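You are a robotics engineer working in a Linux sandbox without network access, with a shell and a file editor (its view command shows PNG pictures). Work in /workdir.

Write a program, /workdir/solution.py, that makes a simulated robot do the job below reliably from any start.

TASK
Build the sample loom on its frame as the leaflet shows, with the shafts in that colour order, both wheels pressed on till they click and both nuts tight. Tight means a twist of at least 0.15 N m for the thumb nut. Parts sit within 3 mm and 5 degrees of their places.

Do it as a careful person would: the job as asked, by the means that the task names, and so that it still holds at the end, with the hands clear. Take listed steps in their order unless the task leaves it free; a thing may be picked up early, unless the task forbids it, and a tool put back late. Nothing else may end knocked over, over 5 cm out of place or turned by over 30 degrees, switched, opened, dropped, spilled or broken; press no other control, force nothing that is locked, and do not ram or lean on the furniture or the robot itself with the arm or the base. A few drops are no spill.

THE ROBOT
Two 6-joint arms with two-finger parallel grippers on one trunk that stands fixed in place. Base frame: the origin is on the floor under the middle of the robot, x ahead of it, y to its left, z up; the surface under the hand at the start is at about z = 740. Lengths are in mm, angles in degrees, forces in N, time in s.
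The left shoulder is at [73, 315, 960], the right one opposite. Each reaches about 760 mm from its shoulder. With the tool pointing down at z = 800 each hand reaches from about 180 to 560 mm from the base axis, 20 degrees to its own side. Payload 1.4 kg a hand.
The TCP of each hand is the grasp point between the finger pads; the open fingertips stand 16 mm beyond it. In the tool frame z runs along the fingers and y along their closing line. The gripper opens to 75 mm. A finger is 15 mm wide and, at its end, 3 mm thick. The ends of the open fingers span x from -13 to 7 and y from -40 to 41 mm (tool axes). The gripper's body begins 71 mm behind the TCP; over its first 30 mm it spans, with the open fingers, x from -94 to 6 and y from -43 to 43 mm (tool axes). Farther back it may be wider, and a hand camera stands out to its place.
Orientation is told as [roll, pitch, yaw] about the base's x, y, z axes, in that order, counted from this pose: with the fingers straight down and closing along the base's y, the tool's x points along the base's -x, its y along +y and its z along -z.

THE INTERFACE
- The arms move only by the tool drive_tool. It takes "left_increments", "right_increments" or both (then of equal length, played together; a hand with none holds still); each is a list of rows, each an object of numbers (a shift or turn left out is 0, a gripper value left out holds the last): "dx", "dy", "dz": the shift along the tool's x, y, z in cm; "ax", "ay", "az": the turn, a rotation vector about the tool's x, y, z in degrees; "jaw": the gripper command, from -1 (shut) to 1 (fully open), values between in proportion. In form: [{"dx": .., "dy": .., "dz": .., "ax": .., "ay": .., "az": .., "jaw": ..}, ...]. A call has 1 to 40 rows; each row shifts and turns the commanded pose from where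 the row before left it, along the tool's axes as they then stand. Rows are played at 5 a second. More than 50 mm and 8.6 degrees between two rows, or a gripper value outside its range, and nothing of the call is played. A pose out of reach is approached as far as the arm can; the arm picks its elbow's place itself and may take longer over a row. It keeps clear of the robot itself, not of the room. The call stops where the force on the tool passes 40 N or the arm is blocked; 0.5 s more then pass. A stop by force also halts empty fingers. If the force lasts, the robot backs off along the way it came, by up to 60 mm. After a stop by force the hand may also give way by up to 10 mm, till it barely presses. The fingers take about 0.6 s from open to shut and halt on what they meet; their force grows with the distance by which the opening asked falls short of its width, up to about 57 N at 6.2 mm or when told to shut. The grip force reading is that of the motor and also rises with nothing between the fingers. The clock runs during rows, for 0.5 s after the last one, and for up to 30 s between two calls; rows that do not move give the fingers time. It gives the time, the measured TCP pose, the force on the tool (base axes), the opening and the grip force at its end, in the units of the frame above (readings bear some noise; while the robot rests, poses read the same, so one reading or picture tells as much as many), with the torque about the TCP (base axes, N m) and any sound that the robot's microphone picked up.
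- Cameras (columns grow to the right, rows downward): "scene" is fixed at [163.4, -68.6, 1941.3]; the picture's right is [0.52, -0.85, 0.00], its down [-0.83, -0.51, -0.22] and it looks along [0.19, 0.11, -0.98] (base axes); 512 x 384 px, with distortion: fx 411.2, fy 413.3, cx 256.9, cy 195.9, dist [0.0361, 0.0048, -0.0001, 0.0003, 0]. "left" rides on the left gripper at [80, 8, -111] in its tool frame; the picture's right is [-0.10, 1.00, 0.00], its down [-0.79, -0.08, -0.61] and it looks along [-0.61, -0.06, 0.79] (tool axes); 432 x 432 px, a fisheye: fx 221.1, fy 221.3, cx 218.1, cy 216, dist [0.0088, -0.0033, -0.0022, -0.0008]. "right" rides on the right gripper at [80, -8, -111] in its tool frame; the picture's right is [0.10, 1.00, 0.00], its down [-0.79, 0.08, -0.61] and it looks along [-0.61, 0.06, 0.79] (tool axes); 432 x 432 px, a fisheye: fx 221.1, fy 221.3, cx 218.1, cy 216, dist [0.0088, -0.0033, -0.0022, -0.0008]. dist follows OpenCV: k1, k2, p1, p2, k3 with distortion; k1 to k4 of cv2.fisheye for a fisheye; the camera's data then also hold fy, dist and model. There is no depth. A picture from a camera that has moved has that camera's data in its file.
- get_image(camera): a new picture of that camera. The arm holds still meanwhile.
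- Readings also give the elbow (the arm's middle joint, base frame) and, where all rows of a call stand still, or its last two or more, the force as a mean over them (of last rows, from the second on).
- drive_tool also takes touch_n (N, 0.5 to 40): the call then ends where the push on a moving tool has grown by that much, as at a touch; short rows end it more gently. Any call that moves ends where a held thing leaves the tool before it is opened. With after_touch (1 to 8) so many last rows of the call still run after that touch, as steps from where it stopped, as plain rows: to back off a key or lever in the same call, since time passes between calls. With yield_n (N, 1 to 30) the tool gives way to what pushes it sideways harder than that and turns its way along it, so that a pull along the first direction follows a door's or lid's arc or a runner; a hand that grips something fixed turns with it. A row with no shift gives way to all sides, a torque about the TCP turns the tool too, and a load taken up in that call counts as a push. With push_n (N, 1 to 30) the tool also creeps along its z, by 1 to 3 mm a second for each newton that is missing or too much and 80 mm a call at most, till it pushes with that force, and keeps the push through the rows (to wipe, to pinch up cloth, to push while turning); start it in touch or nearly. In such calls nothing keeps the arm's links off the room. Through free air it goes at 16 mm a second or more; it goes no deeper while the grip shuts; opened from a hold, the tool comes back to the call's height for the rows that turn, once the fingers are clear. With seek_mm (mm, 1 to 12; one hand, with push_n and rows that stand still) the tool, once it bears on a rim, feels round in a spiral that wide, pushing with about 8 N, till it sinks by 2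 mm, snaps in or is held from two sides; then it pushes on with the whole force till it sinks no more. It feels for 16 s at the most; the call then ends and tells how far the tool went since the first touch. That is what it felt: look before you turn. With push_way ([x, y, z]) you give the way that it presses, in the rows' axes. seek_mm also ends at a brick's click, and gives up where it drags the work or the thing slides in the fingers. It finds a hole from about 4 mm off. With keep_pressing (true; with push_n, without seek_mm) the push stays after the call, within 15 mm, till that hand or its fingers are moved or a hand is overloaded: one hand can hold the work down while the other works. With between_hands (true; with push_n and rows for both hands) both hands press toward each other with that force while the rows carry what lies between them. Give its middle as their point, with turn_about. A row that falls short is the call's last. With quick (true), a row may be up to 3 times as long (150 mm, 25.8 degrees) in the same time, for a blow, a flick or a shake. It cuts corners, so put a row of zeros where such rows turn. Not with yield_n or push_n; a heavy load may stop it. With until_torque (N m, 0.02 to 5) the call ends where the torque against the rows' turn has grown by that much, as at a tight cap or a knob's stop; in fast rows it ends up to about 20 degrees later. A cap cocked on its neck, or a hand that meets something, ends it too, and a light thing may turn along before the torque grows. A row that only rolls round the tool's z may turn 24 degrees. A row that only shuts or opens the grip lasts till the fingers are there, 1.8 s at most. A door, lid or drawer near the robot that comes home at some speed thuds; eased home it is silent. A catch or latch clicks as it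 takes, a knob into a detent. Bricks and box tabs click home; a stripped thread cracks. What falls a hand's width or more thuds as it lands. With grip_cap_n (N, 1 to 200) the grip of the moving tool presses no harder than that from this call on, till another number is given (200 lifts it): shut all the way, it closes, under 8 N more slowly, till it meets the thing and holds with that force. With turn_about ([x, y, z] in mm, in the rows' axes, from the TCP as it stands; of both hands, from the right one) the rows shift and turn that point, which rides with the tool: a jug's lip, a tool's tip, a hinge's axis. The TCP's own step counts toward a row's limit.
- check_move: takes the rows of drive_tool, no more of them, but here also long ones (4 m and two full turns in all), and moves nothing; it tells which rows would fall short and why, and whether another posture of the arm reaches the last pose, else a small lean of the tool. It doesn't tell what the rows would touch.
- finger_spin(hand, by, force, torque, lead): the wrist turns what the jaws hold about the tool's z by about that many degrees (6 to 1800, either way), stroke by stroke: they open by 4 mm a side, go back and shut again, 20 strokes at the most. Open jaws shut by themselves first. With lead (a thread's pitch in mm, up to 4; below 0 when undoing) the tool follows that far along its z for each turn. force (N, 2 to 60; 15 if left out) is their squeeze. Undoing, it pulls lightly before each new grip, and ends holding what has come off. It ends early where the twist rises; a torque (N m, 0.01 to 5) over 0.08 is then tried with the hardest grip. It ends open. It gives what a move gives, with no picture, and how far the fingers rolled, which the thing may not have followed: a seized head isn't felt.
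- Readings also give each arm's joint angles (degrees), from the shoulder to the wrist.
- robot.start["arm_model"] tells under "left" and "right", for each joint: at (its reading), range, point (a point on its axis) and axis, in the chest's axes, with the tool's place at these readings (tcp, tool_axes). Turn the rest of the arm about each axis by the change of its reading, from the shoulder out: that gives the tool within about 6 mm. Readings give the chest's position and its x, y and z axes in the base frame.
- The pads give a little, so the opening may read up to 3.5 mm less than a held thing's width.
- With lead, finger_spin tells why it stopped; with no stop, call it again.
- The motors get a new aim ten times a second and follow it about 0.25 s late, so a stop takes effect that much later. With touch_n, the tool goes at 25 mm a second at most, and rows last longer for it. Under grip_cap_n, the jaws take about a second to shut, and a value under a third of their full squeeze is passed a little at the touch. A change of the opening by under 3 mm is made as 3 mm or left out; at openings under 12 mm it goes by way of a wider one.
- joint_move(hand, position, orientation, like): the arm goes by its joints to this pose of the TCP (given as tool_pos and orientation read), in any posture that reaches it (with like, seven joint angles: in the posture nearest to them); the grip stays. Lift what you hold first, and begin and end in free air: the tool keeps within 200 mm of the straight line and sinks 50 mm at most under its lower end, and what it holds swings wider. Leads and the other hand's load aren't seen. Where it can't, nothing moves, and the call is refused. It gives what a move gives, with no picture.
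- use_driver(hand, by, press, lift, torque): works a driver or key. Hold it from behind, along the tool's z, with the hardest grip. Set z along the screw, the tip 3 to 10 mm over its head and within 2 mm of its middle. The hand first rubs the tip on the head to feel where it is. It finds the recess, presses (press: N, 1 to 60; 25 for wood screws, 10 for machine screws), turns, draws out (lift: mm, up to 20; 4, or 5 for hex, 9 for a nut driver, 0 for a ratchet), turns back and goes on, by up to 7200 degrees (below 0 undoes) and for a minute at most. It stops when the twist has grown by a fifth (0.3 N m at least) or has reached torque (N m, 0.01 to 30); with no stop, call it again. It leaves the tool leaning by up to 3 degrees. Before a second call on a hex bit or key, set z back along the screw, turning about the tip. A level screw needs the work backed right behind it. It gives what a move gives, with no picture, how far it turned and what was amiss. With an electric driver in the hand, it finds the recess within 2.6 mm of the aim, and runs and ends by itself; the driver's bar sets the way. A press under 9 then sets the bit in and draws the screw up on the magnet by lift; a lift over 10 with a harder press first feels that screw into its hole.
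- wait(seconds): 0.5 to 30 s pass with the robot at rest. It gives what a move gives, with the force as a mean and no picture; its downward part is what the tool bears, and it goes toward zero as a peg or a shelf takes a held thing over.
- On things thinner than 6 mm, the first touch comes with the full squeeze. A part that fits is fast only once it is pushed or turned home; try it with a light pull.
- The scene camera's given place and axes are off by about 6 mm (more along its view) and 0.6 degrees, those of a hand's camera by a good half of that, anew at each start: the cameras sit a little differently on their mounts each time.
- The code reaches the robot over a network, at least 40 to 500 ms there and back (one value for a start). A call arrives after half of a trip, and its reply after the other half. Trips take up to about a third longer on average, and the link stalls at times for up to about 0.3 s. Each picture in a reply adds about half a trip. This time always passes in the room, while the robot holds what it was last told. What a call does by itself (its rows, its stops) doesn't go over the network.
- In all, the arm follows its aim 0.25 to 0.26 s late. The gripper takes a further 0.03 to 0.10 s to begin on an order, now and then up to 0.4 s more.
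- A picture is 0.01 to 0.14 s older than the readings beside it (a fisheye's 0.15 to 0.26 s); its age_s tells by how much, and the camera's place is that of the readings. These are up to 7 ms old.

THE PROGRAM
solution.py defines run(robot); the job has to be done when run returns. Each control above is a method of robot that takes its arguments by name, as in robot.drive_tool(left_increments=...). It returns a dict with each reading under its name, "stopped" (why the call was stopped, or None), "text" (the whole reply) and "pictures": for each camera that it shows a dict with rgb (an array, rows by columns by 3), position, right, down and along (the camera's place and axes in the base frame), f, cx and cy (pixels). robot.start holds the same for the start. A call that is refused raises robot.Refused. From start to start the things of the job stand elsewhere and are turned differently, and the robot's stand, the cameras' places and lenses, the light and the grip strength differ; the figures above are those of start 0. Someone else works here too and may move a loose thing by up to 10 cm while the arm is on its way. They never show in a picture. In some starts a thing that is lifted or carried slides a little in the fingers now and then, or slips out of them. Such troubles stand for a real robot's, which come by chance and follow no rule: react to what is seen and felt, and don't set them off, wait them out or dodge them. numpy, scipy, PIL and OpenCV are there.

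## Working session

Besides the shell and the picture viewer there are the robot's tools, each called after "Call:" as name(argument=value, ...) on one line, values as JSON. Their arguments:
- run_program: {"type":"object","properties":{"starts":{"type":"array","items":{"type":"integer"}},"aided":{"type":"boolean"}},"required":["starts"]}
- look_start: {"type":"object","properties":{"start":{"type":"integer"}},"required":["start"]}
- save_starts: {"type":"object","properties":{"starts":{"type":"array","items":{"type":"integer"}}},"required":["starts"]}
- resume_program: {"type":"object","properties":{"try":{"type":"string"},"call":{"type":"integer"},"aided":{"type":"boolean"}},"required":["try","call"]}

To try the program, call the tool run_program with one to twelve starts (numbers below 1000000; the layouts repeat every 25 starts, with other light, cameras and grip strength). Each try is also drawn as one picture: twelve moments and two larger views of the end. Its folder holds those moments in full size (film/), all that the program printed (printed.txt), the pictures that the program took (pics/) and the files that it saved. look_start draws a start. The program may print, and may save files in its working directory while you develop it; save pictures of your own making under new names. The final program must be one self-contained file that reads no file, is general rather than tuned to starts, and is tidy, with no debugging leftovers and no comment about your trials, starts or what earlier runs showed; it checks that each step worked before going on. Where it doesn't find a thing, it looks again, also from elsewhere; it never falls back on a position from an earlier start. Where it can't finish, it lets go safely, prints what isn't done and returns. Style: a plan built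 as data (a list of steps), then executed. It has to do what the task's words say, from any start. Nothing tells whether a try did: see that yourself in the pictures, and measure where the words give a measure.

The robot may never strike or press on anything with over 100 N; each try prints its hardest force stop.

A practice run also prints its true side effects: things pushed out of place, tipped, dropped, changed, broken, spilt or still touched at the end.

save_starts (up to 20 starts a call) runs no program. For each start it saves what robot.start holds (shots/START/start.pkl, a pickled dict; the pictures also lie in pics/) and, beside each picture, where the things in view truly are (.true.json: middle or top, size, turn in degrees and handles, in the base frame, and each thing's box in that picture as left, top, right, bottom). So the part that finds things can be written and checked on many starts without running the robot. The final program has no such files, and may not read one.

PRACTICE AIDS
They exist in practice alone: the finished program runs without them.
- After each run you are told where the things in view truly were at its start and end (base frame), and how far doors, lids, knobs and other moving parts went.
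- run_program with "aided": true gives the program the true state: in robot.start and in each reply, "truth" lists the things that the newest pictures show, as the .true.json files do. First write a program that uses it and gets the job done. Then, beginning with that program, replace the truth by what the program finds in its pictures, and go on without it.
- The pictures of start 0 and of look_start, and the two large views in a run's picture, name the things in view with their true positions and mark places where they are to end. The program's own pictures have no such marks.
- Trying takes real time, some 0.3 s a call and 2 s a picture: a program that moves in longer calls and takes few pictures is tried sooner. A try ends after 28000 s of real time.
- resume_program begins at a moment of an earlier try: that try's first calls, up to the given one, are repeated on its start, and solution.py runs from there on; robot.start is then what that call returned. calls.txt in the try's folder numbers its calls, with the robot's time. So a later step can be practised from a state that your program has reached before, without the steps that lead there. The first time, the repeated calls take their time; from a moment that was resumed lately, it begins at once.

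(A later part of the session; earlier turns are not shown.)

```bash
cd /workdir; cat src/bench.py
```

```text
from plan import *
import contextlib

# ---------------------------------------------------------------- the workbench: what is on it, and looking at it
def aimed(position, heading, tilt):
    """A tool pose that leans forward from straight down by tilt, toward a heading (degrees)."""
    return pose(position, rot(Z * heading * DEG) @ rot(-Y * tilt * DEG) @ POINTING_DOWN)


PARKED = {hand: aimed((260, -520 * s, 1080), -35 * s, 25) for hand, s in SIDE.items()}
FIXTURE_AREAS = {"frame": ((300, 570), (-280, 80)), "tray": ((280, 550), (-610, -250)), "rack": ((160, 430), (50, 410)),
                 "leaflet": ((550, 820), (-340, 110))}
HOLDERS, CLUTTER_HEIGHT, BEHIND_RACK = ("frame", "tray", "rack"), 75, np.array([85, 85, 0])
SURVEY = [
    ("right", aimed((450, -100, 1010), 20, 18), "frame"), ("right", aimed((470, -430, 990), -10, 15), "tray"),
    ("right", aimed((420, -300, 1010), 55, 35), "frame"), ("right", aimed((420, -280, 1000), -55, 25), "tray"),
    ("right", aimed((330, -450, 1000), 40, 50), "leaflet"), ("right", aimed((330, -200, 1010), -25, 40), None),
    ("left", aimed((440, 220, 1050), -10, 20), "rack"), ("left", aimed((400, 150, 1070), -70, 30), "frame"),
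    ("left", aimed((440, 180, 1060), 25, 30), "rack"), ("left", aimed((300, 380, 1070), -35, 50), None),
    ("left", aimed((520, 100, 1060), -25, 40), "leaflet"), ("left", aimed((300, 120, 1080), 15, 40), None)]
IN_HOLDER, LYING_STILL = spread((1.2, 1.5, 0.3), (0.3, 0.5, 0.6)), spread((1.0, 1.0, 0.4), (0.3, 0.3, 0.6))
ON_SOMETHING, STEADY = spread((5, 5, 6), (3, 3, 5)), spread(0.15, 0.1)
PUSHED, ON_TABLE = spread((6, 6, 0), (0, 0, 2)), spread((20, 20, 0.2), (0.02, 0.02, 6))


def stances_of(part, ups):
    """The ways for a part to lie over the table's origin with one of these directions of its own upward."""
    found = []
    for up in ups:
        turn, axis = Rotation.align_vectors([Z], [up])[0].as_matrix(), ROUND_ABOUT.get(part.kind)
        corners = part.shape.bounds @ turn.T
        stance = pose((*-corners.mean(0)[:2], TABLE_Z + 6 - corners[:, 2].min()), turn)
        sweep = 1 if axis is not None and abs(axis @ up) > 0.9 else 180 if part.kind in (*REVERSIBLE, "wheel") and up @ Z > 0.9 else 360
        found += [yawed(0, 0, 0, a) @ stance for a in range(0, sweep, 8)]
    return found


def resting_ups(part):
    """The directions of a part that may point upward once it has come to rest."""
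    size = np.ptp(part.shape.bounds, axis=0)
    ups = [s * axis for axis, height in zip(np.eye(3), size) for s in both(1) if height < 2.2 * size.min()]
    if part.kind in ROUND_ABOUT:
        return [X, Y] if part.kind != "nut" else [Z, -Z, unit(X + Z), X]
    return ups


class Bench:
    def __init__(self, robot):
        self.belief, self.sounds, shapes = Belief(), [], kit_shapes()
        self.arms = {hand: Arm(self.belief, robot, hand, self.sounds) for hand in SIDE}
        self.arms["left"].other, self.arms["right"].other = self.arms["right"], self.arms["left"]
        self.table = Thing(self.belief, "table", None, None, np.eye(4), spread(0, 0))
        self.table.loosen(spread((0, 0, 4), (0.7, 0.7, 0)), pose((100, 0, TABLE_Z)))
        self.fixtures = {kind: Thing(self.belief, kind, shapes[kind], self.table, np.eye(4), spread(0, 0)) for kind in HOLDERS}
        self.parts = {name: Thing(self.belief, kind, shapes[kind], self.fixtures[fixture], place, IN_HOLDER)
                      for name, (kind, fixture, place) in PACKING.items()}
        self.fixtures["leaflet"] = Thing(self.belief, "leaflet", shapes["leaflet"], self.table, np.eye(4), spread(0, 0))
        self.frame, self.scene, self.lay, self.rng = self.fixtures["frame"], [], {}, np.random.default_rng(0)

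    def bodies(self, *without):
        """All that stands still, as (shape, pose)."""
        standing = [(t.shape, t.place) for t in self.scene if t not in without and not isinstance(t.parent, Arm)]
        return standing + [(TABLE, self.table.place), (STAND, np.eye(4))]

    def loads(self):
        return [(arm.load.shape, arm.load.place) for arm in self.arms.values() if arm.load is not None]

    def move(self, arm, tool, opening=None):
        """Take an arm to a tool pose through free air, setting its jaws on the way if there is room for that, else on arrival."""
        goal, bodies = arm.reach([tool])[0], self.bodies()
        early = opening is None or min(clearance(balls_of(arm, None, w), bodies) for w in np.linspace(arm.opening, opening, 5)[1:]) > 6
        arm.travel(Router(arm, bodies, opening if early else None, self.rng).legs(goal), opening if early else None)
        if not early:
            arm.set_jaws(opening)

    def withdraw(self, arm):
        """Draw an empty hand out, backward or upward, till nothing is between or close beside its fingers."""
        bodies, options = self.bodies() + self.loads(), []
        least = min(clearance(balls_of(arm), bodies), 2.5) - 1.0
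        for share in (0, 0.35, 0.65, 1):
            way = unit(share * Z - (1 - share) * arm.place[:3, 2])
            for distance in range(0, 121, 8):
                tool = shifted(arm.place, way * distance)
                q, margin = arm.solve(tool)
                balls = balls_of(arm, q)
                if distance and (margin < 1 or clearance(balls, bodies) < least or gap_between(balls, arm_balls(arm.other.hand, arm.other.joints, arm.other.opening)) < 6):
                    break
                room = min(clearance(balls, bodies, 14), clearance(balls_of(arm, q, 0), bodies, 14))
                options.append((distance + 20 * share * (distance > 0) - 12 * room, distance, tool))
        _, distance, tool = min(options, key=lambda option: option[0])
        if distance:
            arm.glide(tool)

    def park(self, arm):
        if arm.miss(PARKED[arm.hand]) > 40:
            self.move(arm, PARKED[arm.hand])

    def make_room(self, arm, tool):
        """Park the other arm unless it is well clear of this arm's way to a pose."""
        way = np.linspace(arm.joints, arm.solve(tool)[0], 6)
        if min(gap_between(balls_of(arm, q), balls_of(arm.other), 90) for q in way) < 80:
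            self.park(arm.other)

    def snap(self, *arms):
        """New pictures, with all that stands still fitted to them."""
        arms[0].call("wait", seconds=0.5)
        pictures = []
        for arm in arms:
            arm.lens = arm.call("get_image", camera=arm.hand)["pictures"][arm.hand]
            pictures.append(Picture(arm.lens, functools.partial(hands_mask, arm=arm)))
        return pictures

    def landmarks(self, arm, *without):
        near = [t for t in self.scene if t.kind in HOLDERS or np.linalg.norm(t.place[:3, 3] - arm.camera.place[:3, 3]) < 420]
        return [t for t in near if t not in without and t.kind != "leaflet" and not isinstance(t.parent, Arm)]

    def orient(self, arm, picture, *without):
        """Correct an arm's errors by the things that stand still; a poor fit is tried again with more doubt."""
        before, best = self.belief.save(), None
        for arm_doubt, frame_doubt in ((0, 0), (3, 0), (1, 1)):
            self.belief.restore(before)
            arm.doubt(arm_doubt)
            self.frame.loosen(PUSHED * frame_doubt)
            fit = track(self.belief, picture, arm.camera, self.scene, self.landmarks(arm, *without), 0.3)
            frame = fit.each.get(self.frame, Fit(0, 0.0, {}))
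            share = min(fit.share, frame.share + 0.08) if frame.seen > 40 else fit.share
            if best is None or share > max(best[0] + 0.05, 0.3):
                best = share, fit, self.belief.save()
            if best[0] > 0.66 or fit.seen < 20 or (arm_doubt and frame.seen <= 40):
                break
        self.belief.restore(best[2])
        for thing, fit in best[1].each.items():
            if thing.kind in HOLDERS and fit.seen > 70 and fit.share < 0.25:
                self.find_moved(thing, arm, picture)
        return best[1]

    def find_moved(self, holder, arm, picture):
        """Search a picture for a holder that does not show where it stood."""
        group = [holder] + [thing for thing in self.scene if thing.parent is holder]
        stances = [yawed(0, 0, 0, a) @ pose((0, 0, TABLE_Z), holder.value[:3, :3]) for a in range(-15, 16, 3)]
        found = search(self.belief, picture, arm.camera, self.scene, self.table, holder, group, stances, holder.value[:2, 3:] + both(135), ON_TABLE, 0.55)
        self.note("moved?", holder.kind, bool(found))

    def look(self, arms, part, doubts, axes=np.eye(4)):
        """Fit a part to new pictures, trying each doubt about its pose; tells how much of it should show and the share found."""
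        pictures = self.snap(*arms)
        for arm, picture in zip(arms, pictures):
            self.orient(arm, picture, part)
        before, best = self.belief.save(), None
        for wider, doubt in enumerate(doubts):
            part.loosen(doubt, axes)
            fits = sorted(zip(arms, pictures), key=lambda view: -self.in_view(part, *view))
            fits = [track(self.belief, picture, arm.camera, self.scene, [part], 0.3) for arm, picture in fits]
            seen = sum(fit.seen for fit in fits)
            share = sum(fit.seen * fit.share for fit in fits) / (seen + 1)
            if best is None or share > best[0] + 0.08:
                best = share, self.belief.save(), seen, wider
            self.belief.restore(before)
            if share > 0.75:
                break
        self.belief.restore(best[1])
        self.note("look", part, pictures, best)
        return Fit(best[2], best[0], {})

    def in_view(self, part, arm, picture):
        bodies = [(t.shape, t.place) for t in self.scene]
        return boldness(visible_edges(picture, arm.camera.place, bodies, [self.scene.index(part)])).sum()

    def note(self, *what):
        pass

    def lookouts(self, arm, points, count, ranges=(130, 380), beside_other=True):
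        """Tool poses, with their joint angles, in free air from which an arm's camera has one of the points in the clear part of its view."""
        rng, size = self.rng, 25000
        cameras = np.tile(np.eye(4), (size, 1, 1))
        cameras[:, :3, :3] = Rotation.random(size, random_state=rng).as_matrix()
        sights = unit(np.c_[rng.uniform(-0.4, 0.4, size), rng.uniform(-0.7, -0.15, size), np.ones(size)])
        toward = np.einsum("nij,nj->ni", cameras[:, :3, :3], sights)
        cameras[:, :3, 3] = rng.choice([*points, points.mean(0)], size) - toward * rng.uniform(*ranges, (size, 1))
        tools = cameras @ inv(arm.camera.value)
        joints, margin = arm.solve(tools)
        bodies, other = self.bodies(), balls_of(arm.other)

        def free(k):
            balls = balls_of(arm, joints[k])
            return ((balls[:, 2] - balls[:, 3]).min() > TABLE_Z + CLUTTER_HEIGHT and clearance(balls, bodies) > 24
                    and (not beside_other or gap_between(balls, other, 50) > 45))

        return [(tools[k], joints[k]) for k in itertools.islice(filter(free, np.flatnonzero((margin > 6) & (toward[:, 2] < 0.1))), count)]

    def watch(self, arm, part, points):
        """Take an arm's camera to where a picture will best tell how these points on the part lie on the frame."""
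        choices = self.lookouts(arm, apply(part.place, points), 45 if part.kind == "nut" else 20)
        choices.sort(key=lambda choice: self.doubt_after(arm, choice[1], part, points, self.frame) + 0.004 * np.abs(choice[1] - arm.joints).sum())
        for tool, _ in choices[:3]:
            with contextlib.suppress(Trouble):
                return self.move(arm, tool, 75)
        raise Trouble(f"found no place for the {arm.hand} arm to look from")

    def doubt_after(self, arm, q, part, points, reference):
        """How unsure (mm) the points would be after a picture from these joint angles."""
        saved, reading = self.belief.save(), arm.q
        arm.q = arm.reading_at(q)
        arm.slacken(0.0)
        part.loosen(spread(1.2, 0.6))
        picture = Picture(arm.lens, functools.partial(hands_mask, arm=arm))
        edges, _, rows, gain = linearised(self.belief, picture, arm.camera, self.scene, [part, reference])
        weight = boldness(edges) / (EDGE_SIGMA ** 2 * SAMPLES_PER_FACT * 2)
        self.belief.learn(gain, np.eye(rows.shape[1]) + rows.T @ (rows * weight[:, None]))
        link = part.relative_to(reference)[1]
        links = np.vstack([adjoint(pose(-np.array(point, float)))[:3] @ link for point in points])
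        doubt = np.sqrt(np.trace(links @ self.belief.cov @ links.T) / len(points))
        self.belief.restore(saved)
        arm.q = reading
        return doubt

    def shown(self, arm, picture, tool, points):
        """How well (0 if not at all) each point would show in an arm's camera from a tool pose."""
        camera = tool @ arm.camera.value
        local = apply(inv(camera), points)
        ranges = np.linalg.norm(local, axis=1)
        free = cast([(t.shape, t.place) for t in self.scene], camera, unit(local))[0] > ranges - 12
        return free * (picture.clearance(picture.project(local)) > 12) * np.minimum(300 * (camera[2, 3] - points[:, 2]) / ranges ** 2, 1)

    def go_and_see(self, points, weights, avoid=None):
        """Move the arm whose camera can show these points best, not from a place to avoid. Gives the arm and how well each shows."""
        pictures = {arm: Picture(arm.lens, functools.partial(own_hand_mask, arm=arm)) for arm in self.arms.values() if arm.load is None}
        views = [(arm, tool, self.shown(arm, picture, tool, points)) for arm, picture in pictures.items()
                 for tool, _ in self.lookouts(arm, points, 25, (180, 380), False)
                 if avoid is None or np.linalg.norm((tool @ arm.camera.value)[:3, 3] - avoid) > 130]
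        if not views:
            raise Trouble("found no place to look from")
        arm, tool, shown = max(views, key=lambda view: view[2] @ weights)
        self.make_room(arm, tool)
        self.move(arm, tool, 75)
        return arm, shown

    def see(self, part, avoid=None):
        """Move an arm to where its camera shows a part well, and give that arm."""
        points = apply(part.place, part.shape.skin[::len(part.shape.skin) // 30 + 1])
        return self.go_and_see(points, np.ones(len(points)), avoid)[0]

    def confirm(self, part, avoid, doubt):
        """Look at a part from a new side; tells whether it is there."""
        return self.look([self.see(part, avoid)], part, [STEADY, doubt]).share > 0.55

    def find(self, part, reach, stances, views=4):
        """Search for a part round the place where it was last known to be."""
        self.scene, last = [thing for thing in self.scene if thing is not part], inv(self.table.place) @ part.place
        region = apply(last, part.shape.bounds.mean(0))[:2, None] + both(reach)
        points = apply(self.table.place, [(x, y, TABLE_Z + 18) for x in np.linspace(*region[0], 8) for y in np.linspace(*region[1], 8)])
        weights = np.exp(-(np.linalg.norm(points - points.mean(0), axis=1) / reach) ** 2)
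        for _ in range(views):
            arm, shown = self.go_and_see(points, weights)
            weights *= 1 - 0.9 * shown
            picture, = self.snap(arm)
            self.orient(arm, picture)
            found = search(self.belief, picture, arm.camera, self.scene + [part], self.table, part, [part], stances, region, ON_SOMETHING, 0.55)
            self.note("found", part, [picture])
            if found:
                self.scene.append(part)
                if self.confirm(part, arm.camera.place[:3, 3], spread(3, 2)):
                    return True
                self.scene.remove(part)
        part.put(self.table, last, ON_SOMETHING)
        return False

    def find_again(self, part):
        """Look where a part last lay, then round about, lying as it did, then farther and lying in any way."""
        last = inv(self.table.place) @ part.place
        lay = self.lay.get(part, last)
        if np.linalg.norm((last - lay)[:2, 3]) < 60:
            if part in self.lay:
                part.put(self.table, lay, LYING_STILL)
            self.scene.append(part)
            if self.confirm(part, None, spread((6, 6, 3), 3)):
                return
            part.put(self.table, shifted(last, BEHIND_RACK * (part.kind == "nut" and part not in self.lay)), ON_SOMETHING)
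        up = np.eye(3)[np.abs(lay[2, :3]).argmax()]
        if not (self.find(part, 135, stances_of(part, [up * np.sign(up @ lay[2, :3])]), 3)
                or self.find(part, 225, stances_of(part, resting_ups(part)), 4)):
            raise Trouble("did not find it")

    def survey(self):
        """Find the frame, the tray and the rack, and learn the arms' errors from views all round."""
        for arm in self.arms.values():
            arm.jump(arm.q + np.array([0, 0, -4, -6, 0, 0]) * DEG)
        self.park(self.arms["left"])
        for hand, tool, kind in SURVEY:
            arm = self.arms[hand]
            self.park(arm.other)
            self.move(arm, tool, 75)
            picture, = self.snap(arm)
            fixture = self.fixtures.get(kind)
            if fixture is not None and fixture not in self.scene:
                group = [fixture] + [t for t in self.parts.values() if t.parent is fixture and t.kind not in ("top", "nut")]
                stances = [yawed(0, 0, TABLE_Z, a) @ (LEAFLET_LEAN if kind == "leaflet" else np.eye(4)) for a in range(-15, 16, 3)]
                if kind == "leaflet":
                    self.orient(arm, picture)
                if search(self.belief, picture, arm.camera, self.scene + group, self.table, fixture, group, stances, FIXTURE_AREAS[kind], ON_TABLE, 0.45):
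                    self.scene += group
                self.note("found", fixture, [picture])
            elif self.scene:
                self.note("survey", self.orient(arm, picture), [picture])
        missing = [kind for kind in HOLDERS if self.fixtures[kind] not in self.scene]
        if missing:
            raise Trouble("did not find the " + " or the ".join(missing))
        with contextlib.suppress(Trouble):
            self.find_again(self.parts["castle top"])
```

```bash
cd /workdir; sed -n 1,300p src/build.py
```

```text
from steps import *

# ---------------------------------------------------------------- taking parts and fitting them
IN_JAWS, SLID, SLID_FAR = spread((1.2, 0.7, 1.2), (0.8, 2.0, 0.8)), spread((0.5, 0.1, 0.5), (0.15, 0.5, 0.15)), spread((6, 0.5, 6), (1, 9, 1))
SEATED = spread((0.5, 0.7, 0.3), (0.3, 0.3, 0.4))
# For fits unlike the rest: how near (mm) the aim has to be, how far past the way in the stroke aims, and how far down counts as in.
FITS = {"roller": (1.8, 18, 6), "wheel": (1.1, 9, 4), "nut": (0.9, 8, 3)}
SWEEP_STEP, NUT_ROOM, TIGHT = 8, 42, 0.2
ATTEMPTS = 8
RACK_PULL = np.array([-34.0, 0, 0])


class Builder(Bench):
    def __init__(self, robot):
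        super().__init__(robot)
        self.placed, self.scatter, self.rack_pulled = set(), 0.0, False

    def varied(self, grasps):
        """The grasps with their costs shaken up, the more so the more attempts at a step have failed."""
        extra = {grasp.family: self.scatter * self.rng.uniform() for grasp in grasps}
        return [grasp._replace(cost=grasp.cost + extra[grasp.family]) for grasp in grasps]

    def hover(self, step):
        """From the seat back to where the part is lined up (room axes)."""
        clear = 62 if step.part == "castle top" else step.depth + 16
        return -self.frame.place[:3, :3] @ step.way * clear

    def seat(self, step, height=0.0):
        """The part's pose at a height short of its seat, led by where its mates truly are."""
        seat = self.frame.place @ shifted(step.seat, -step.way * height)
        points = apply(seat, [point for point, _ in step.mates])
        led = np.array([point if mate == "frame" else self.lead(mate, point) for point, (_, mate) in zip(points, step.mates)])
        way = self.frame.place[:3, :3] @ step.way
        led -= np.outer((led - points) @ way, way)
        turn = rot(np.cross(unit(points[-1] - points[0]), unit(led[-1] - led[0])))
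        return pose(led.mean(0) + turn @ (seat[:3, 3] - points.mean(0)), turn @ seat[:3, :3])

    def lead(self, name, point):
        """Where a point goes that belongs to a fitted part, given how that part truly sits."""
        nominal = self.frame.place @ SEATS[name]
        return apply(self.parts[name].place @ self.nearest_turn(self.parts[name], nominal) @ inv(nominal), point)

    @staticmethod
    def nearest_turn(part, place):
        """The symmetry of a part that brings it nearest to a pose."""
        turn = part.place[:3, :3].T @ place[:3, :3]
        if part.kind in ROUND_ABOUT:
            axis = ROUND_ABOUT[part.kind]
            *vector, scalar = Rotation.from_matrix(turn).as_quat()
            return pose(turn=rot(axis * 2 * np.arctan2(axis @ vector, scalar)))
        return max((s for s, _ in symmetries(part.kind)), key=lambda s: np.trace(s[:3, :3].T @ turn))

    def off_seat(self, step):
        """The twist from the seat to the part, in the frame's axes."""
        part, seat = self.parts[step.part], self.frame.place @ step.seat
        return np.kron(np.eye(2), step.seat[:3, :3]) @ offset(seat, part.place @ self.nearest_turn(part, seat))

    def access(self, arm, step, grasps=None):
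        """How well an arm can fit a part by these grasps, or by the one it has."""
        part, seat = self.parts[step.part], self.seat(step)
        turns = np.array([seat @ yawed(0, 0, 0, -a) @ inv(seat) for a in range(10, 150, 10)])

        def short_sweep(q):
            return (1 - np.cumprod(arm.solve(turns @ forward(arm.hand, q))[1] > 4)).sum() / 3

        return Access(arm, part.kind, seat, grasps or [arm.grasp._replace(tool=inv(part.value))],
                      functools.partial(placing_stops, self.hover(step), turns[1:2] if step.finish == "screw" else []), self.bodies(part),
                      short_sweep if step.finish == "screw" else None, spare=1.0 if grasps else 0.3)

    def chain(self, step):
        """The holds, in order, that take a part from where it is to its seat."""
        part = self.parts[step.part]
        grasps, bodies, direct = self.varied(grasps_on(part.kind, part.shape)), self.bodies(part), []
        placing = [self.access(arm, step, grasps) for arm in self.arms.values()]
        if isinstance(part.parent, Arm):
            firsts = [Hold(0.0, part.parent, part.parent.grasp._replace(tool=inv(part.value)))]
            if self.access(part.parent, step).holds(0):
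                return firsts
        else:
            picking = [Access(arm, part.kind, part.place, grasps, picking_stops, bodies) for arm in self.arms.values()]
            direct = sorted((hold for pair in zip(picking, placing) for hold in direct_hold(*pair)), key=lambda hold: hold.cost)[:1]
            if direct and direct[0].cost < PASS_COST + 2:
                return direct
            firsts = [hold for access in picking for hold in access.holds(1)]
        chains = [direct, relay(part, firsts, [hold for access in placing for hold in access.holds(2)], bodies)]
        if not any(chains):
            raise Trouble("found no way to hold it that reaches its place")
        return min(filter(None, chains), key=lambda chain: sum(hold.cost + PASS_COST for hold in chain))

    def lose(self, part):
        """Give up the belief that a part is held, or lies where it lay."""
        for arm in self.arms.values():
            arm.load = None if arm.load is part else arm.load
        part.put(self.table, inv(self.table.place) @ part.place, ON_SOMETHING)
        self.scene = [thing for thing in self.scene if thing is not part]
        self.placed.discard(part)

    def holds(self, arm):
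        return arm.load is not None and -5 < arm.opening - arm.grasp.width < 3.5

    def check_grip(self, arm):
        if not self.holds(arm):
            raise Trouble(f"the {arm.hand} hand does not hold it (opening {arm.opening:.0f} mm)")

    def look_held(self, arm, *helpers, doubt=SLID):
        """Look at what a hand holds; if it is not seen as expected, try whether it has swung round between the pads."""
        self.check_grip(arm)
        part = arm.load
        fit = self.look([arm, *helpers], part, [doubt, SLID_FAR], inv(part.value))
        if fit.seen > 25 and fit.share < 0.4:
            picture, = self.snap(arm)
            held, before = part.value, self.belief.save()
            best = fit.share + 0.2, before
            for angle in range(-90, 91, 12):
                about = pose((-2, 0, 6))
                part.put(arm, about @ pose(turn=rot(Y * angle * DEG)) @ inv(about) @ held, np.zeros(6))
                part.loosen(SLID_FAR, inv(part.value))
                swung = track(self.belief, picture, arm.camera, self.scene, [part])
                best = max(best, (swung.share * swung.seen / (swung.seen + 5), self.belief.save()), key=lambda option: option[0])
                self.belief.restore(before)
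            self.belief.restore(best[1])
            self.note("swung?", best[0], offset(held, part.value) / spread(1, 1))

    def close_on(self, part, hold, **options):
        """From in front of a part: look, go in and shut the jaws on it. Gives the tool's pose on the part."""
        arm, grasp = hold.arm, hold.grasp

        def tool_at(distance):
            return backed(part.place @ grasp.tool, distance, grasp.back)

        def check(doubts):
            fit = self.look(viewers, part, doubts)
            if fit.seen > 12 and fit.share < 0.4 and not isinstance(part.parent, Arm) and part.kind not in HOLDERS:
                self.lose(part)
                raise Trouble("it is not where it was")
            return fit.seen

        viewers = [arm]
        if check([spread(1, 1), spread(4, 3)]) < 15 and arm.other.load is None:
            self.watch(arm.other, part, [part.shape.bounds.mean(0)])
            viewers.append(arm.other)
            check([STEADY, spread(4, 3)])
        arm.stroke(tool_at(BACK_OFF), tool_at(24), 0.7)
        check([STEADY, spread(3, 3)])
        if arm.miss(tool_at(24)) > 4:
            arm.stroke(tool_at(BACK_OFF), tool_at(24), 0.7)
        for _ in range(3):
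            arm.stroke(tool_at(38), tool_at(0))
            miss = offset(tool_at(0), arm.place)
            self.note("closing", miss / spread(1, 1), arm.trim / DEG)
            if np.linalg.norm(miss[:3] * (1, 1, 0.7)) < 3.5:
                break
            arm.glide(backed(arm.place, 30, grasp.back))
            arm.stroke(tool_at(BACK_OFF), tool_at(24), 0.7)
        arm.set_jaws(0, **options)
        return nudged(grasp.tool, miss * (1, 0, 1, 0, 1, 0))

    def attach(self, part, hold, tool):
        part.put(hold.arm, inv(tool), IN_JAWS, tool)
        hold.arm.load, hold.arm.grasp = part, hold.grasp
        self.check_grip(hold.arm)

    def pick(self, part, hold):
        arm, self.lay[part] = hold.arm, inv(self.table.place) @ part.place
        self.park(arm.other)
        self.move(arm, backed(part.place @ hold.grasp.tool, BACK_OFF, hold.grasp.back), min(hold.grasp.width + JAW_ROOM, 75))
        self.attach(part, hold, self.close_on(part, hold))
        up, skin = self.table.place[:3, 2], apply(part.place, part.shape.skin)
        rise = next((h for h in np.arange(LIFT, 180, 10) if clearance(as_balls(skin + up * h), self.bodies(), 7) > 6), LIFT)
        arm.glide(shifted(arm.place, up * rise))
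        self.look_held(arm)

    def let_go(self, arm):
        arm.load = None
        arm.play([arm.command, arm.q, arm.q], min(arm.grasp.width + RELEASE_ROOM, 75))

    def pass_over(self, part, giver, taker):
        place = meeting_place(giver, taker, part.shape, self.bodies())
        if place is None:
            raise Trouble("found no place to pass it from hand to hand")
        self.park(taker.arm)
        self.move(giver.arm, place @ giver.grasp.tool)
        self.look_held(giver.arm)
        self.move(taker.arm, backed(part.place @ taker.grasp.tool), min(taker.grasp.width + JAW_ROOM, 75))
        self.look_held(giver.arm, taker.arm)
        tool = self.close_on(part, taker)
        if abs(taker.arm.opening - taker.grasp.width) > 5:
            raise Trouble("the second hand missed it")
        self.let_go(giver.arm)
        self.attach(part, taker, tool)
        giver.arm.glide(backed(giver.arm.place, max(BACK_OFF, giver.grasp.depth + 20)))
        self.look_held(taker.arm, giver.arm)

    def make_way(self, part):
        """Draw the rack a little toward the robot if it, or what stands in it, hinders taking a part."""
        rack = self.fixtures["rack"]

        def best_hold(thing, stops):
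            grasps = grasps_on(thing.kind, thing.shape)
            holds = [hold for arm in self.arms.values() for hold in Access(arm, thing.kind, thing.place, grasps, stops, self.bodies(part)).holds(3)]
            return min(holds, key=lambda hold: hold.cost, default=Hold(np.inf, None, None))

        cost, stood = best_hold(part, picking_stops).cost, rack.value
        if self.rack_pulled or cost < 9:
            return
        rack.value = shifted(stood, RACK_PULL)
        worth_it = best_hold(part, picking_stops).cost < min(cost - 3, 30) and clearance(
            as_balls(apply(rack.place, rack.shape.skin)), [(STAND, np.eye(4)), (self.frame.shape, self.frame.place)]) > 8
        rack.value = stood
        hold = best_hold(rack, lambda tool, back: picking_stops(tool, back)[:2] + [(shifted(tool, RACK_PULL), JAW_ROOM)])
        if worth_it and hold.arm:
            arm = hold.arm
            self.park(arm.other)
            self.move(arm, backed(rack.place @ hold.grasp.tool), hold.grasp.width + JAW_ROOM)
            self.close_on(rack, hold)
            start, self.rack_pulled = arm.place, True
            for lead in (1.0, 1.3, 1.6):
                if (start - arm.place)[0, 3] < -RACK_PULL[0] - 9:
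                    arm.glide(shifted(start, RACK_PULL * lead), 3.0)
            arm.relax()
            rack.value = shifted(rack.value, (arm.place - start)[:3, 3] * (1, 1, 0))
            arm.play([arm.q, arm.q], hold.grasp.width + JAW_ROOM)
            self.look([arm], rack, [PUSHED, ON_TABLE])
            self.withdraw(arm)
            self.note("pulled", offset(stood, rack.value) / spread(1, 1))

    def set_down(self, arm):
        """Lay what a hand holds on a free spot of the table."""
        part, bodies = arm.load, self.bodies()
        stances, grasp = stances_of(part, resting_ups(part)), arm.grasp._replace(tool=inv(part.value))
        self.park(arm.other)
        for height, _ in itertools.product((-4, 10, 35), range(1500)):
            spot = self.rng.uniform((200, -700), (540, 650))
            place = self.table.place @ shifted(stances[self.rng.integers(len(stances))], (*spot, height))
            if arm.solve(place @ grasp.tool)[1] > 4 and clearance(as_balls(apply(place, part.shape.skin)), bodies[:-2] + bodies[-1:]) > 20:
                access = Access(arm, "frame", place, [grasp], picking_stops, bodies)
                if access.holds(0):
                    self.move(arm, shifted(place @ grasp.tool, Z * LIFT))
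                    arm.glide(place @ grasp.tool, 3.0)
                    self.lay[part] = inv(self.table.place) @ shifted(place, -Z * (height + 6))
                    self.lose(part)
                    self.let_go(arm)
                    return self.withdraw(arm)
        raise Trouble("found no place to lay it down")

    def fetch(self, step):
        """Get the part into the hand that will fit it."""
        part = self.parts[step.part]
        if part not in self.scene:
            self.find_again(part)
        if not isinstance(part.parent, Arm) and part.parent is not self.fixtures["rack"] and part.kind == "nut":
            self.make_way(part)
        for _ in range(6):
            chain = self.chain(step)
            self.note("chain", chain)
            if not isinstance(part.parent, Arm):
                self.pick(part, chain[0])
            elif len(chain) == 1:
                return chain[0].arm
            else:
                self.pass_over(part, *chain[:2])
        raise Trouble("could not get a hold on it that suits its place")

    def line_up(self, step, arm):
        """Bring the held part in front of its seat, with the other hand's camera on it; gives its tool pose by height."""
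        part, helper = arm.load, arm.other
        turn = self.access(arm, step).best(0)[1]

        def tool_at(height):
            return self.seat(step, height) @ turn @ inv(part.value)

        self.park(helper)
        self.move(arm, tool_at(np.linalg.norm(self.hover(step)) + 10))
        self.look_held(arm)
        arm.glide(tool_at(step.depth + 8))
        self.watch(helper, part, [point for point, _ in step.mates])
        return tool_at

    def misses(self, step):
        """For each mating point: how far it is beside its way in, and how far short of its seat (frame axes)."""
        part = self.parts[step.part]
        points, seat = [point for point, _ in step.mates], self.seat(step)
        now = apply(part.place @ self.nearest_turn(part, seat), points)
        heights = (apply(seat, points) - now) @ self.frame.place[:3, :3] @ step.way
        wanted = apply(self.seat(step, np.clip(heights.mean(), 0, step.depth)), points)
        aside = (now - wanted) @ self.frame.place[:3, :3]
        return aside - np.outer(aside @ step.way, step.way), heights

    def height(self, step):
        return self.misses(step)[1].max()

    def gauge(self, step, arm, doubt=SLID):
        self.look_held(arm, arm.other, doubt=doubt)
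        aside, heights = self.misses(step)
        self.note("   at", aside[:, :2] if step.way[2] else aside, heights, arm.trim / DEG)
        return np.linalg.norm(aside, axis=1).max(), heights

    def enter(self, step, arm, tool_at, rng):
        """Rehearse the stroke just short of the way in, then carry it through; where it lands on the rim, aim anew."""
        mouth, arm.trim, aim_off = step.depth, np.zeros(6), np.zeros(3)
```

```bash
cd /workdir; sed -n 301,600p src/build.py
```

```text
        near, through, inside = FITS.get(arm.load.kind, (1.8, 9, 6))
        for learn in (0.7, 0.5, 0.4):
            arm.stroke(tool_at(mouth + 29), tool_at(mouth + 7), learn)
            aside, heights = self.gauge(step, arm, STEADY)
            if aside < near and np.ptp(heights) < 3:
                break
        for hop in range(4):
            arm.stroke(*(shifted(tool_at(height), aim_off) for height in (mouth + 25, mouth - through)))
            self.note("entered", *self.misses(step))
            if self.height(step) > mouth - inside:
                landed = self.frame.place[:3, :3] @ self.misses(step)[0].mean(0)
                self.work_in(step, arm, tool_at, 2.0 + 0.5 * hop, 0.8 + 0.1 * hop)
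            if self.height(step) < mouth - inside:
                return True
            arm.relax()
            arm.glide(tool_at(mouth + 10), 4.0)
            aim_off += np.cross(self.frame.place[:3, :3] @ step.way, rng.normal(size=3)) * 0.3 * hop - 0.7 * landed
        return False

    def contact(self, step, arm):
        """Where the held part meets its mates (tool axes), how far apart they are from there, and its way home (room axes)."""
        points = apply(arm.load.value @ self.nearest_turn(arm.load, self.seat(step)), [point for point, _ in step.mates])
        return points.mean(0), np.linalg.norm(points[0] - points.mean(0)), self.frame.place[:3, :3] @ step.way

    def work_in(self, step, arm, tool_at, force, size):
        """Press the part along its way with a force while rocking it about, so that it finds its way in."""
        point, span, way = self.contact(step, arm)
        tool, ahead = tool_at(self.misses(step)[1].mean()), self.frame.place[:3, 0]
        sizes = size * np.r_[0, np.linspace(0.3, 1, 20), 0.5, 0, 0]
        sides = [r * rot(way * 0.8 * k) @ ahead for k, r in enumerate(sizes)]
        spins = [r * np.sin(0.5 * k) * way * (span > 20) for k, r in enumerate(sizes)]
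        about = pose(apply(tool, point))
        joints = arm.reach([about @ pose(2 * side, rot(1.5 * spin / max(span, 60))) @ inv(about) @ tool for side, spin in zip(sides, spins)])
        arm.follow([arm.aim(q) + arm.strain(q, point, force * (way + 0.5 * side), 0.4 * force * span * spin)
                    for q, side, spin in zip(joints, sides, spins)])
        self.frame.loosen(PUSHED / 12)
        self.note("worked", force, *self.misses(step))

    def send_home(self, step, arm, tool_at):
        """Lower a part that is at its way in, working it on where it sticks; tells whether it got to its seat."""
        point, _, way = self.contact(step, arm)
        stride, stalls, seen = np.clip(7 * arm.softness(point, way), 14, 50), 0, False
        for _ in range(24):
            before = self.height(step)
            entered = before < step.depth - 7
            if entered and not stalls:
                arm.glide(tool_at(before - stride if before > stride + 8 else -3 if before < stride else 8), 3.0)
                self.note("glided", *self.misses(step))
            else:
                self.work_in(step, arm, tool_at, 2.0 + stalls, 0.4 if entered else 0.8 + 0.2 * stalls)
            stalls = 0 if self.height(step) < before - 2.5 else stalls + 1
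            if self.height(step) < 2.0 or stalls == 3:
                self.gauge(step, arm)
                if self.height(step) < 2.0 or stalls == 3:
                    break
        return self.height(step) < 4.0

    def turning(self, arm, step, tools, push):
        """Commands that take an arm through tool poses round a stud while it bears down on the nut."""
        joints = arm.reach(tools)
        heading, point = np.tanh(np.gradient(joints, axis=0) / (0.1 * DEG)), apply(inv(tools[0]), self.seat(step)[:3, 3])
        return [arm.aim(q) + arm.lag() * h + arm.strain(q, point, -Z * push) for q, h in zip(joints, heading)]

    def sweep(self, arm, step, tools):
        """The leading part of these tool poses round a stud that an arm can reach with room to spare."""
        (joints, margin), bodies = arm.solve(tools), self.bodies(self.parts[step.part])
        return tools[:next((k for k, q in enumerate(joints) if margin[k] < 5 or clearance(arm_balls(arm.hand, q, NUT_ROOM), bodies, 4) < 3), None)]

    def start_thread(self, step, arm, tool_at):
        """Press a nut down its stud and give it a first turn; tells whether it is far enough on to stay."""
        self.work_in(step, arm, tool_at, 3.0, 0.5)
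        seat, tool = self.seat(step), tool_at(self.height(step))
        tools = self.sweep(arm, step, np.array([seat @ yawed(0, 0, 0, -a) @ inv(seat) @ tool for a in range(0, 100, 5)]))
        if len(tools) > 2:
            arm.follow(self.turning(arm, step, tools, 3.0))
        self.gauge(step, arm)
        return self.height(step) < step.depth - 3

    def longest_sweep(self, step):
        """The arm that can turn a nut farthest in one stroke, and the tool poses of that stroke."""
        rings = self.seat(step, 1.0) @ np.array([yawed(0, 0, 0, -a) for a in range(0, 540, SWEEP_STEP)])
        options = []
        for arm, grasp in itertools.product(self.arms.values(), grasps_on("nut", self.parts[step.part].shape)):
            if grasp.cost < 0.9 and grasp.family[1] == 0:
                tools = rings @ grasp.tool
                reached, above = (arm.solve(shifted(tools, Z * height))[1] > 6 for height in (0, 35))
                options += [(np.cumprod(reached[k:k + 22]).sum() - 5 * grasp.cost, 5 * grasp.cost, arm, tools[k:k + 22])
                            for k in range(360 // SWEEP_STEP) if above[k]]
        best = 3, None, None
        for bound, cost, arm, tools in sorted(options, key=lambda option: -option[0]):
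            if bound > best[0]:
                tools = self.sweep(arm, step, tools)
                best = max(best, (len(tools) - cost, arm, tools), key=lambda option: option[0])
        if best[1] is None:
            raise Trouble("found no way to turn it")
        return best[1:]

    def screw_down(self, step):
        """Turn a nut stroke by stroke with a light grip till it resists, then tighten it with a firm one; both slip before harm is done."""
        nut, (arm, tools) = self.parts[step.part], self.longest_sweep(step)
        tools, whole = inv(self.seat(step)) @ tools, np.arange(len(tools))
        short = whole[max(len(tools) // 2 - 3, 0):][:4]
        self.note("sweep", arm.hand, len(tools) * SWEEP_STEP, tools[0, :3, 2])

        def stroke(way, grip):
            """Swing back with open jaws, shut them and turn along a way; gives the twist (N m) at its end."""
            at = np.argmin([arm.miss(self.seat(step) @ tool) for tool in tools])
            back = np.linspace(at, way[0], abs(at - way[0]) + 2).round().astype(int)
            arm.follow(self.turning(arm, step, self.seat(step) @ tools[back], 0))
            if grip:
                arm.set_jaws(0, grip_cap_n=grip)
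            try:
                if grip and abs(arm.opening - 27) > 3.5:
                    raise Trouble("the jaws missed it")
                path = self.turning(arm, step, self.seat(step) @ tools[way], 1.5)
                arm.follow(path + path[-1:] * 4 * (way is short))
                lever = (arm.place[:3, 3] - nut.place[:3, 3]) / 1000
                twist = arm.reply[arm.hand + "_torque"][2] + np.cross(lever, arm.reply[arm.hand + "_wrist_force"])[2]
                self.note("   stroke", len(way), grip, twist, arm.opening, arm.reply[arm.hand + "_gripper_force"], (arm.command - arm.q) / DEG * 10)
                return twist
            finally:
                arm.play([arm.q, arm.q], NUT_ROOM, grip_cap_n=200)

        def still_there():
            fit = self.look([arm], nut, [spread((0.2, 0.2, 1.5), 0.1), spread(2, 1)])
            self.note("nut at", *self.misses(step))
            if fit.seen > 12 and fit.share < 0.35:
                self.lose(nut)
                raise Trouble("it is not on its stud")

        self.park(arm.other)
        self.move(arm, self.seat(step, 35) @ tools[0], NUT_ROOM)
        still_there()
        arm.glide(self.seat(step) @ tools[0])
        idle, firm = stroke(short, 0), 46
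        for count in range(45):
            resists = stroke(whole, 20) > idle + 0.1
            if resists or count % 4 == 3:
                still_there()
            if self.height(step) < (2.8 if resists else 1.3):
                twist = stroke(short, firm) - idle
                if twist > TIGHT:
                    nut.put(self.frame, step.seat, SEATED)
                    return self.withdraw(arm)
                firm = 200 if twist > TIGHT / 2 else firm
        raise Trouble("it did not get tight")

    def insert(self, step, arm):
        tool_at, rng = self.line_up(step, arm), np.random.default_rng(int(arm.reply["time_s"]))
        for _ in range(2):
            if self.enter(step, arm, tool_at, rng):
                if (self.start_thread if step.finish == "screw" else self.send_home)(step, arm, tool_at):
                    return
                arm.relax()
                arm.glide(tool_at(step.depth + 12), 4.0)
        raise Trouble("it would not go in")

    def press_on(self, step):
        """Squeeze a wheel and the rail behind it between the jaws till it clicks."""
        wheel = self.parts[step.part]

        def clicked():
            return "snap" in self.sounds or "click" in self.sounds

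        def off_rail(arm, q):
            x, _, z = apply(inv(self.frame.place) @ forward(arm.hand, q), (-1, 0, 11))
            return 0.0 if z < RAIL_TOP - 4 and abs(x - step.seat[0, 3]) > 10 else 2.5 if z < RAIL_TOP + 2 else np.inf

        if not clicked():
            holds = [hold for arm in self.arms.values() for hold in Access(
                arm, "wheel", wheel.place, self.varied(pinches()), lambda *way: picking_stops(*way)[:2], self.bodies(),
                functools.partial(off_rail, arm), 0.8).holds(1)]
            if not holds:
                raise Trouble("found no way to press it on")
            _, arm, grasp = hold = min(holds, key=lambda hold: hold.cost)
            self.note("chain", [hold])
            self.park(arm.other)
            self.move(arm, backed(wheel.place @ grasp.tool), grasp.width + JAW_ROOM)
            self.close_on(wheel, hold, grip_cap_n=20)
            for force in (30, 40, 200):
                self.note("pinch", arm.opening, arm.reply[arm.hand + "_gripper_force"])
                if not clicked():
                    arm.set_jaws(0, grip_cap_n=force)
            arm.play([arm.command, arm.q, arm.q], grasp.width + JAW_ROOM, grip_cap_n=200)
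            self.withdraw(arm)
        if not clicked():
            raise Trouble("it did not click")

    def check_seat(self, step, viewers, slack):
        """Look whether a part sits no more than slack short of its seat; a doubtful view is followed by better ones."""
        part = self.parts[step.part]
        for again in (True, True, False):
            fit = self.look(viewers, part, [spread(0.5, 0.3), spread(3, 2)])
            aside, heights = self.misses(step)
            self.note("seated?", aside, heights, fit.seen, fit.share)
            if fit.seen > 12 and fit.share > 0.45 and heights.max() < slack and np.abs(aside).max() < 3:
                return
            if again:
                viewers = [self.see(part)]
        if fit.share < 0.35:
            self.lose(part)
        self.placed.discard(part)
        raise Trouble("it does not sit in its place")

    def put_in_place(self, step):
        arm = self.fetch(step)
        self.insert(step, arm)
        part = arm.load
        arm.relax()
        part.put(self.frame, inv(self.frame.place) @ part.place, LYING_STILL)
        self.placed.add(part)
        self.let_go(arm)
        self.withdraw(arm)
        self.check_seat(step, [arm, arm.other], 9 if step.finish else 2.6)
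        if step.finish != "screw":
            part.put(self.frame, step.seat @ inv(self.nearest_turn(part, self.frame.place @ step.seat)), SEATED)

    def recover(self, step, give_up):
        """After trouble: forget what has left a hand, draw a held part back from its seat, and draw empty hands back."""
        for arm in self.arms.values():
            with contextlib.suppress(Trouble):
                if arm.load is not None and not self.holds(arm):
                    self.lose(arm.load)
                if arm.load is None and clearance(balls_of(arm, None, 0), self.bodies() + self.loads()) < 14:
                    arm.set_jaws(min(arm.opening + 10, 75), grip_cap_n=200)
                    self.withdraw(arm)
        for arm in self.arms.values():
            with contextlib.suppress(Trouble):
                if arm.load is self.parts[step.part] and np.abs(self.misses(step)[0]).max() < 25 and -9 < self.height(step) < step.depth + 8:
                    arm.relax()
                    arm.glide(shifted(arm.place, -self.frame.place[:3, :3] @ step.way * (step.depth + 12 - self.height(step))), 4.0)
                if arm.load is not None and give_up:
                    self.set_down(arm)

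    def carry_out(self, step):
        """Do a step, with several attempts; gives what went wrong at the last one, or None."""
        self.sounds.clear()
        for attempt in range(ATTEMPTS):
            self.scatter = min(0.7 * attempt, 2.0)
            try:
                if self.parts[step.part] not in self.placed:
                    self.put_in_place(step)
                if step.finish:
                    {"press": self.press_on, "screw": self.screw_down}[step.finish](step)
                return None
            except (Trouble, np.linalg.LinAlgError) as trouble:
                self.note("TROUBLE", str(trouble))
                reason = str(trouble)
                self.recover(step, give_up=attempt in (ATTEMPTS // 2, ATTEMPTS - 1))
        return reason

    def review(self):
        """Look over the loom from several sides; gives the steps whose parts no longer sit in their places."""
        steps, doubtful = [step for step in PLAN if self.parts[step.part] in self.placed], {}
        points = np.array([apply(self.parts[step.part].place, self.parts[step.part].shape.bounds.mean(0)) for step in steps])
        weights = np.ones(len(steps))
        for _ in range(3):
            arm, shown = self.go_and_see(points, weights)
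            weights *= 1 - 0.9 * shown
            picture, = self.snap(arm)
            for thing, fit in self.orient(arm, picture).each.items():
                if fit.seen > 15:
                    doubtful[thing] = doubtful.get(thing, True) and fit.share < 0.45
        amiss = []
        for step in steps:
            if doubtful.get(self.parts[step.part], True):
                try:
                    self.check_seat(step, [self.see(self.parts[step.part])], 3.0)
                except Trouble:
                    amiss.append(step)
        return amiss

    def stand_clear(self):
        for arm in [*self.arms.values()] * 2:
            with contextlib.suppress(Trouble):
                if arm.load is None:
                    self.park(arm)
```

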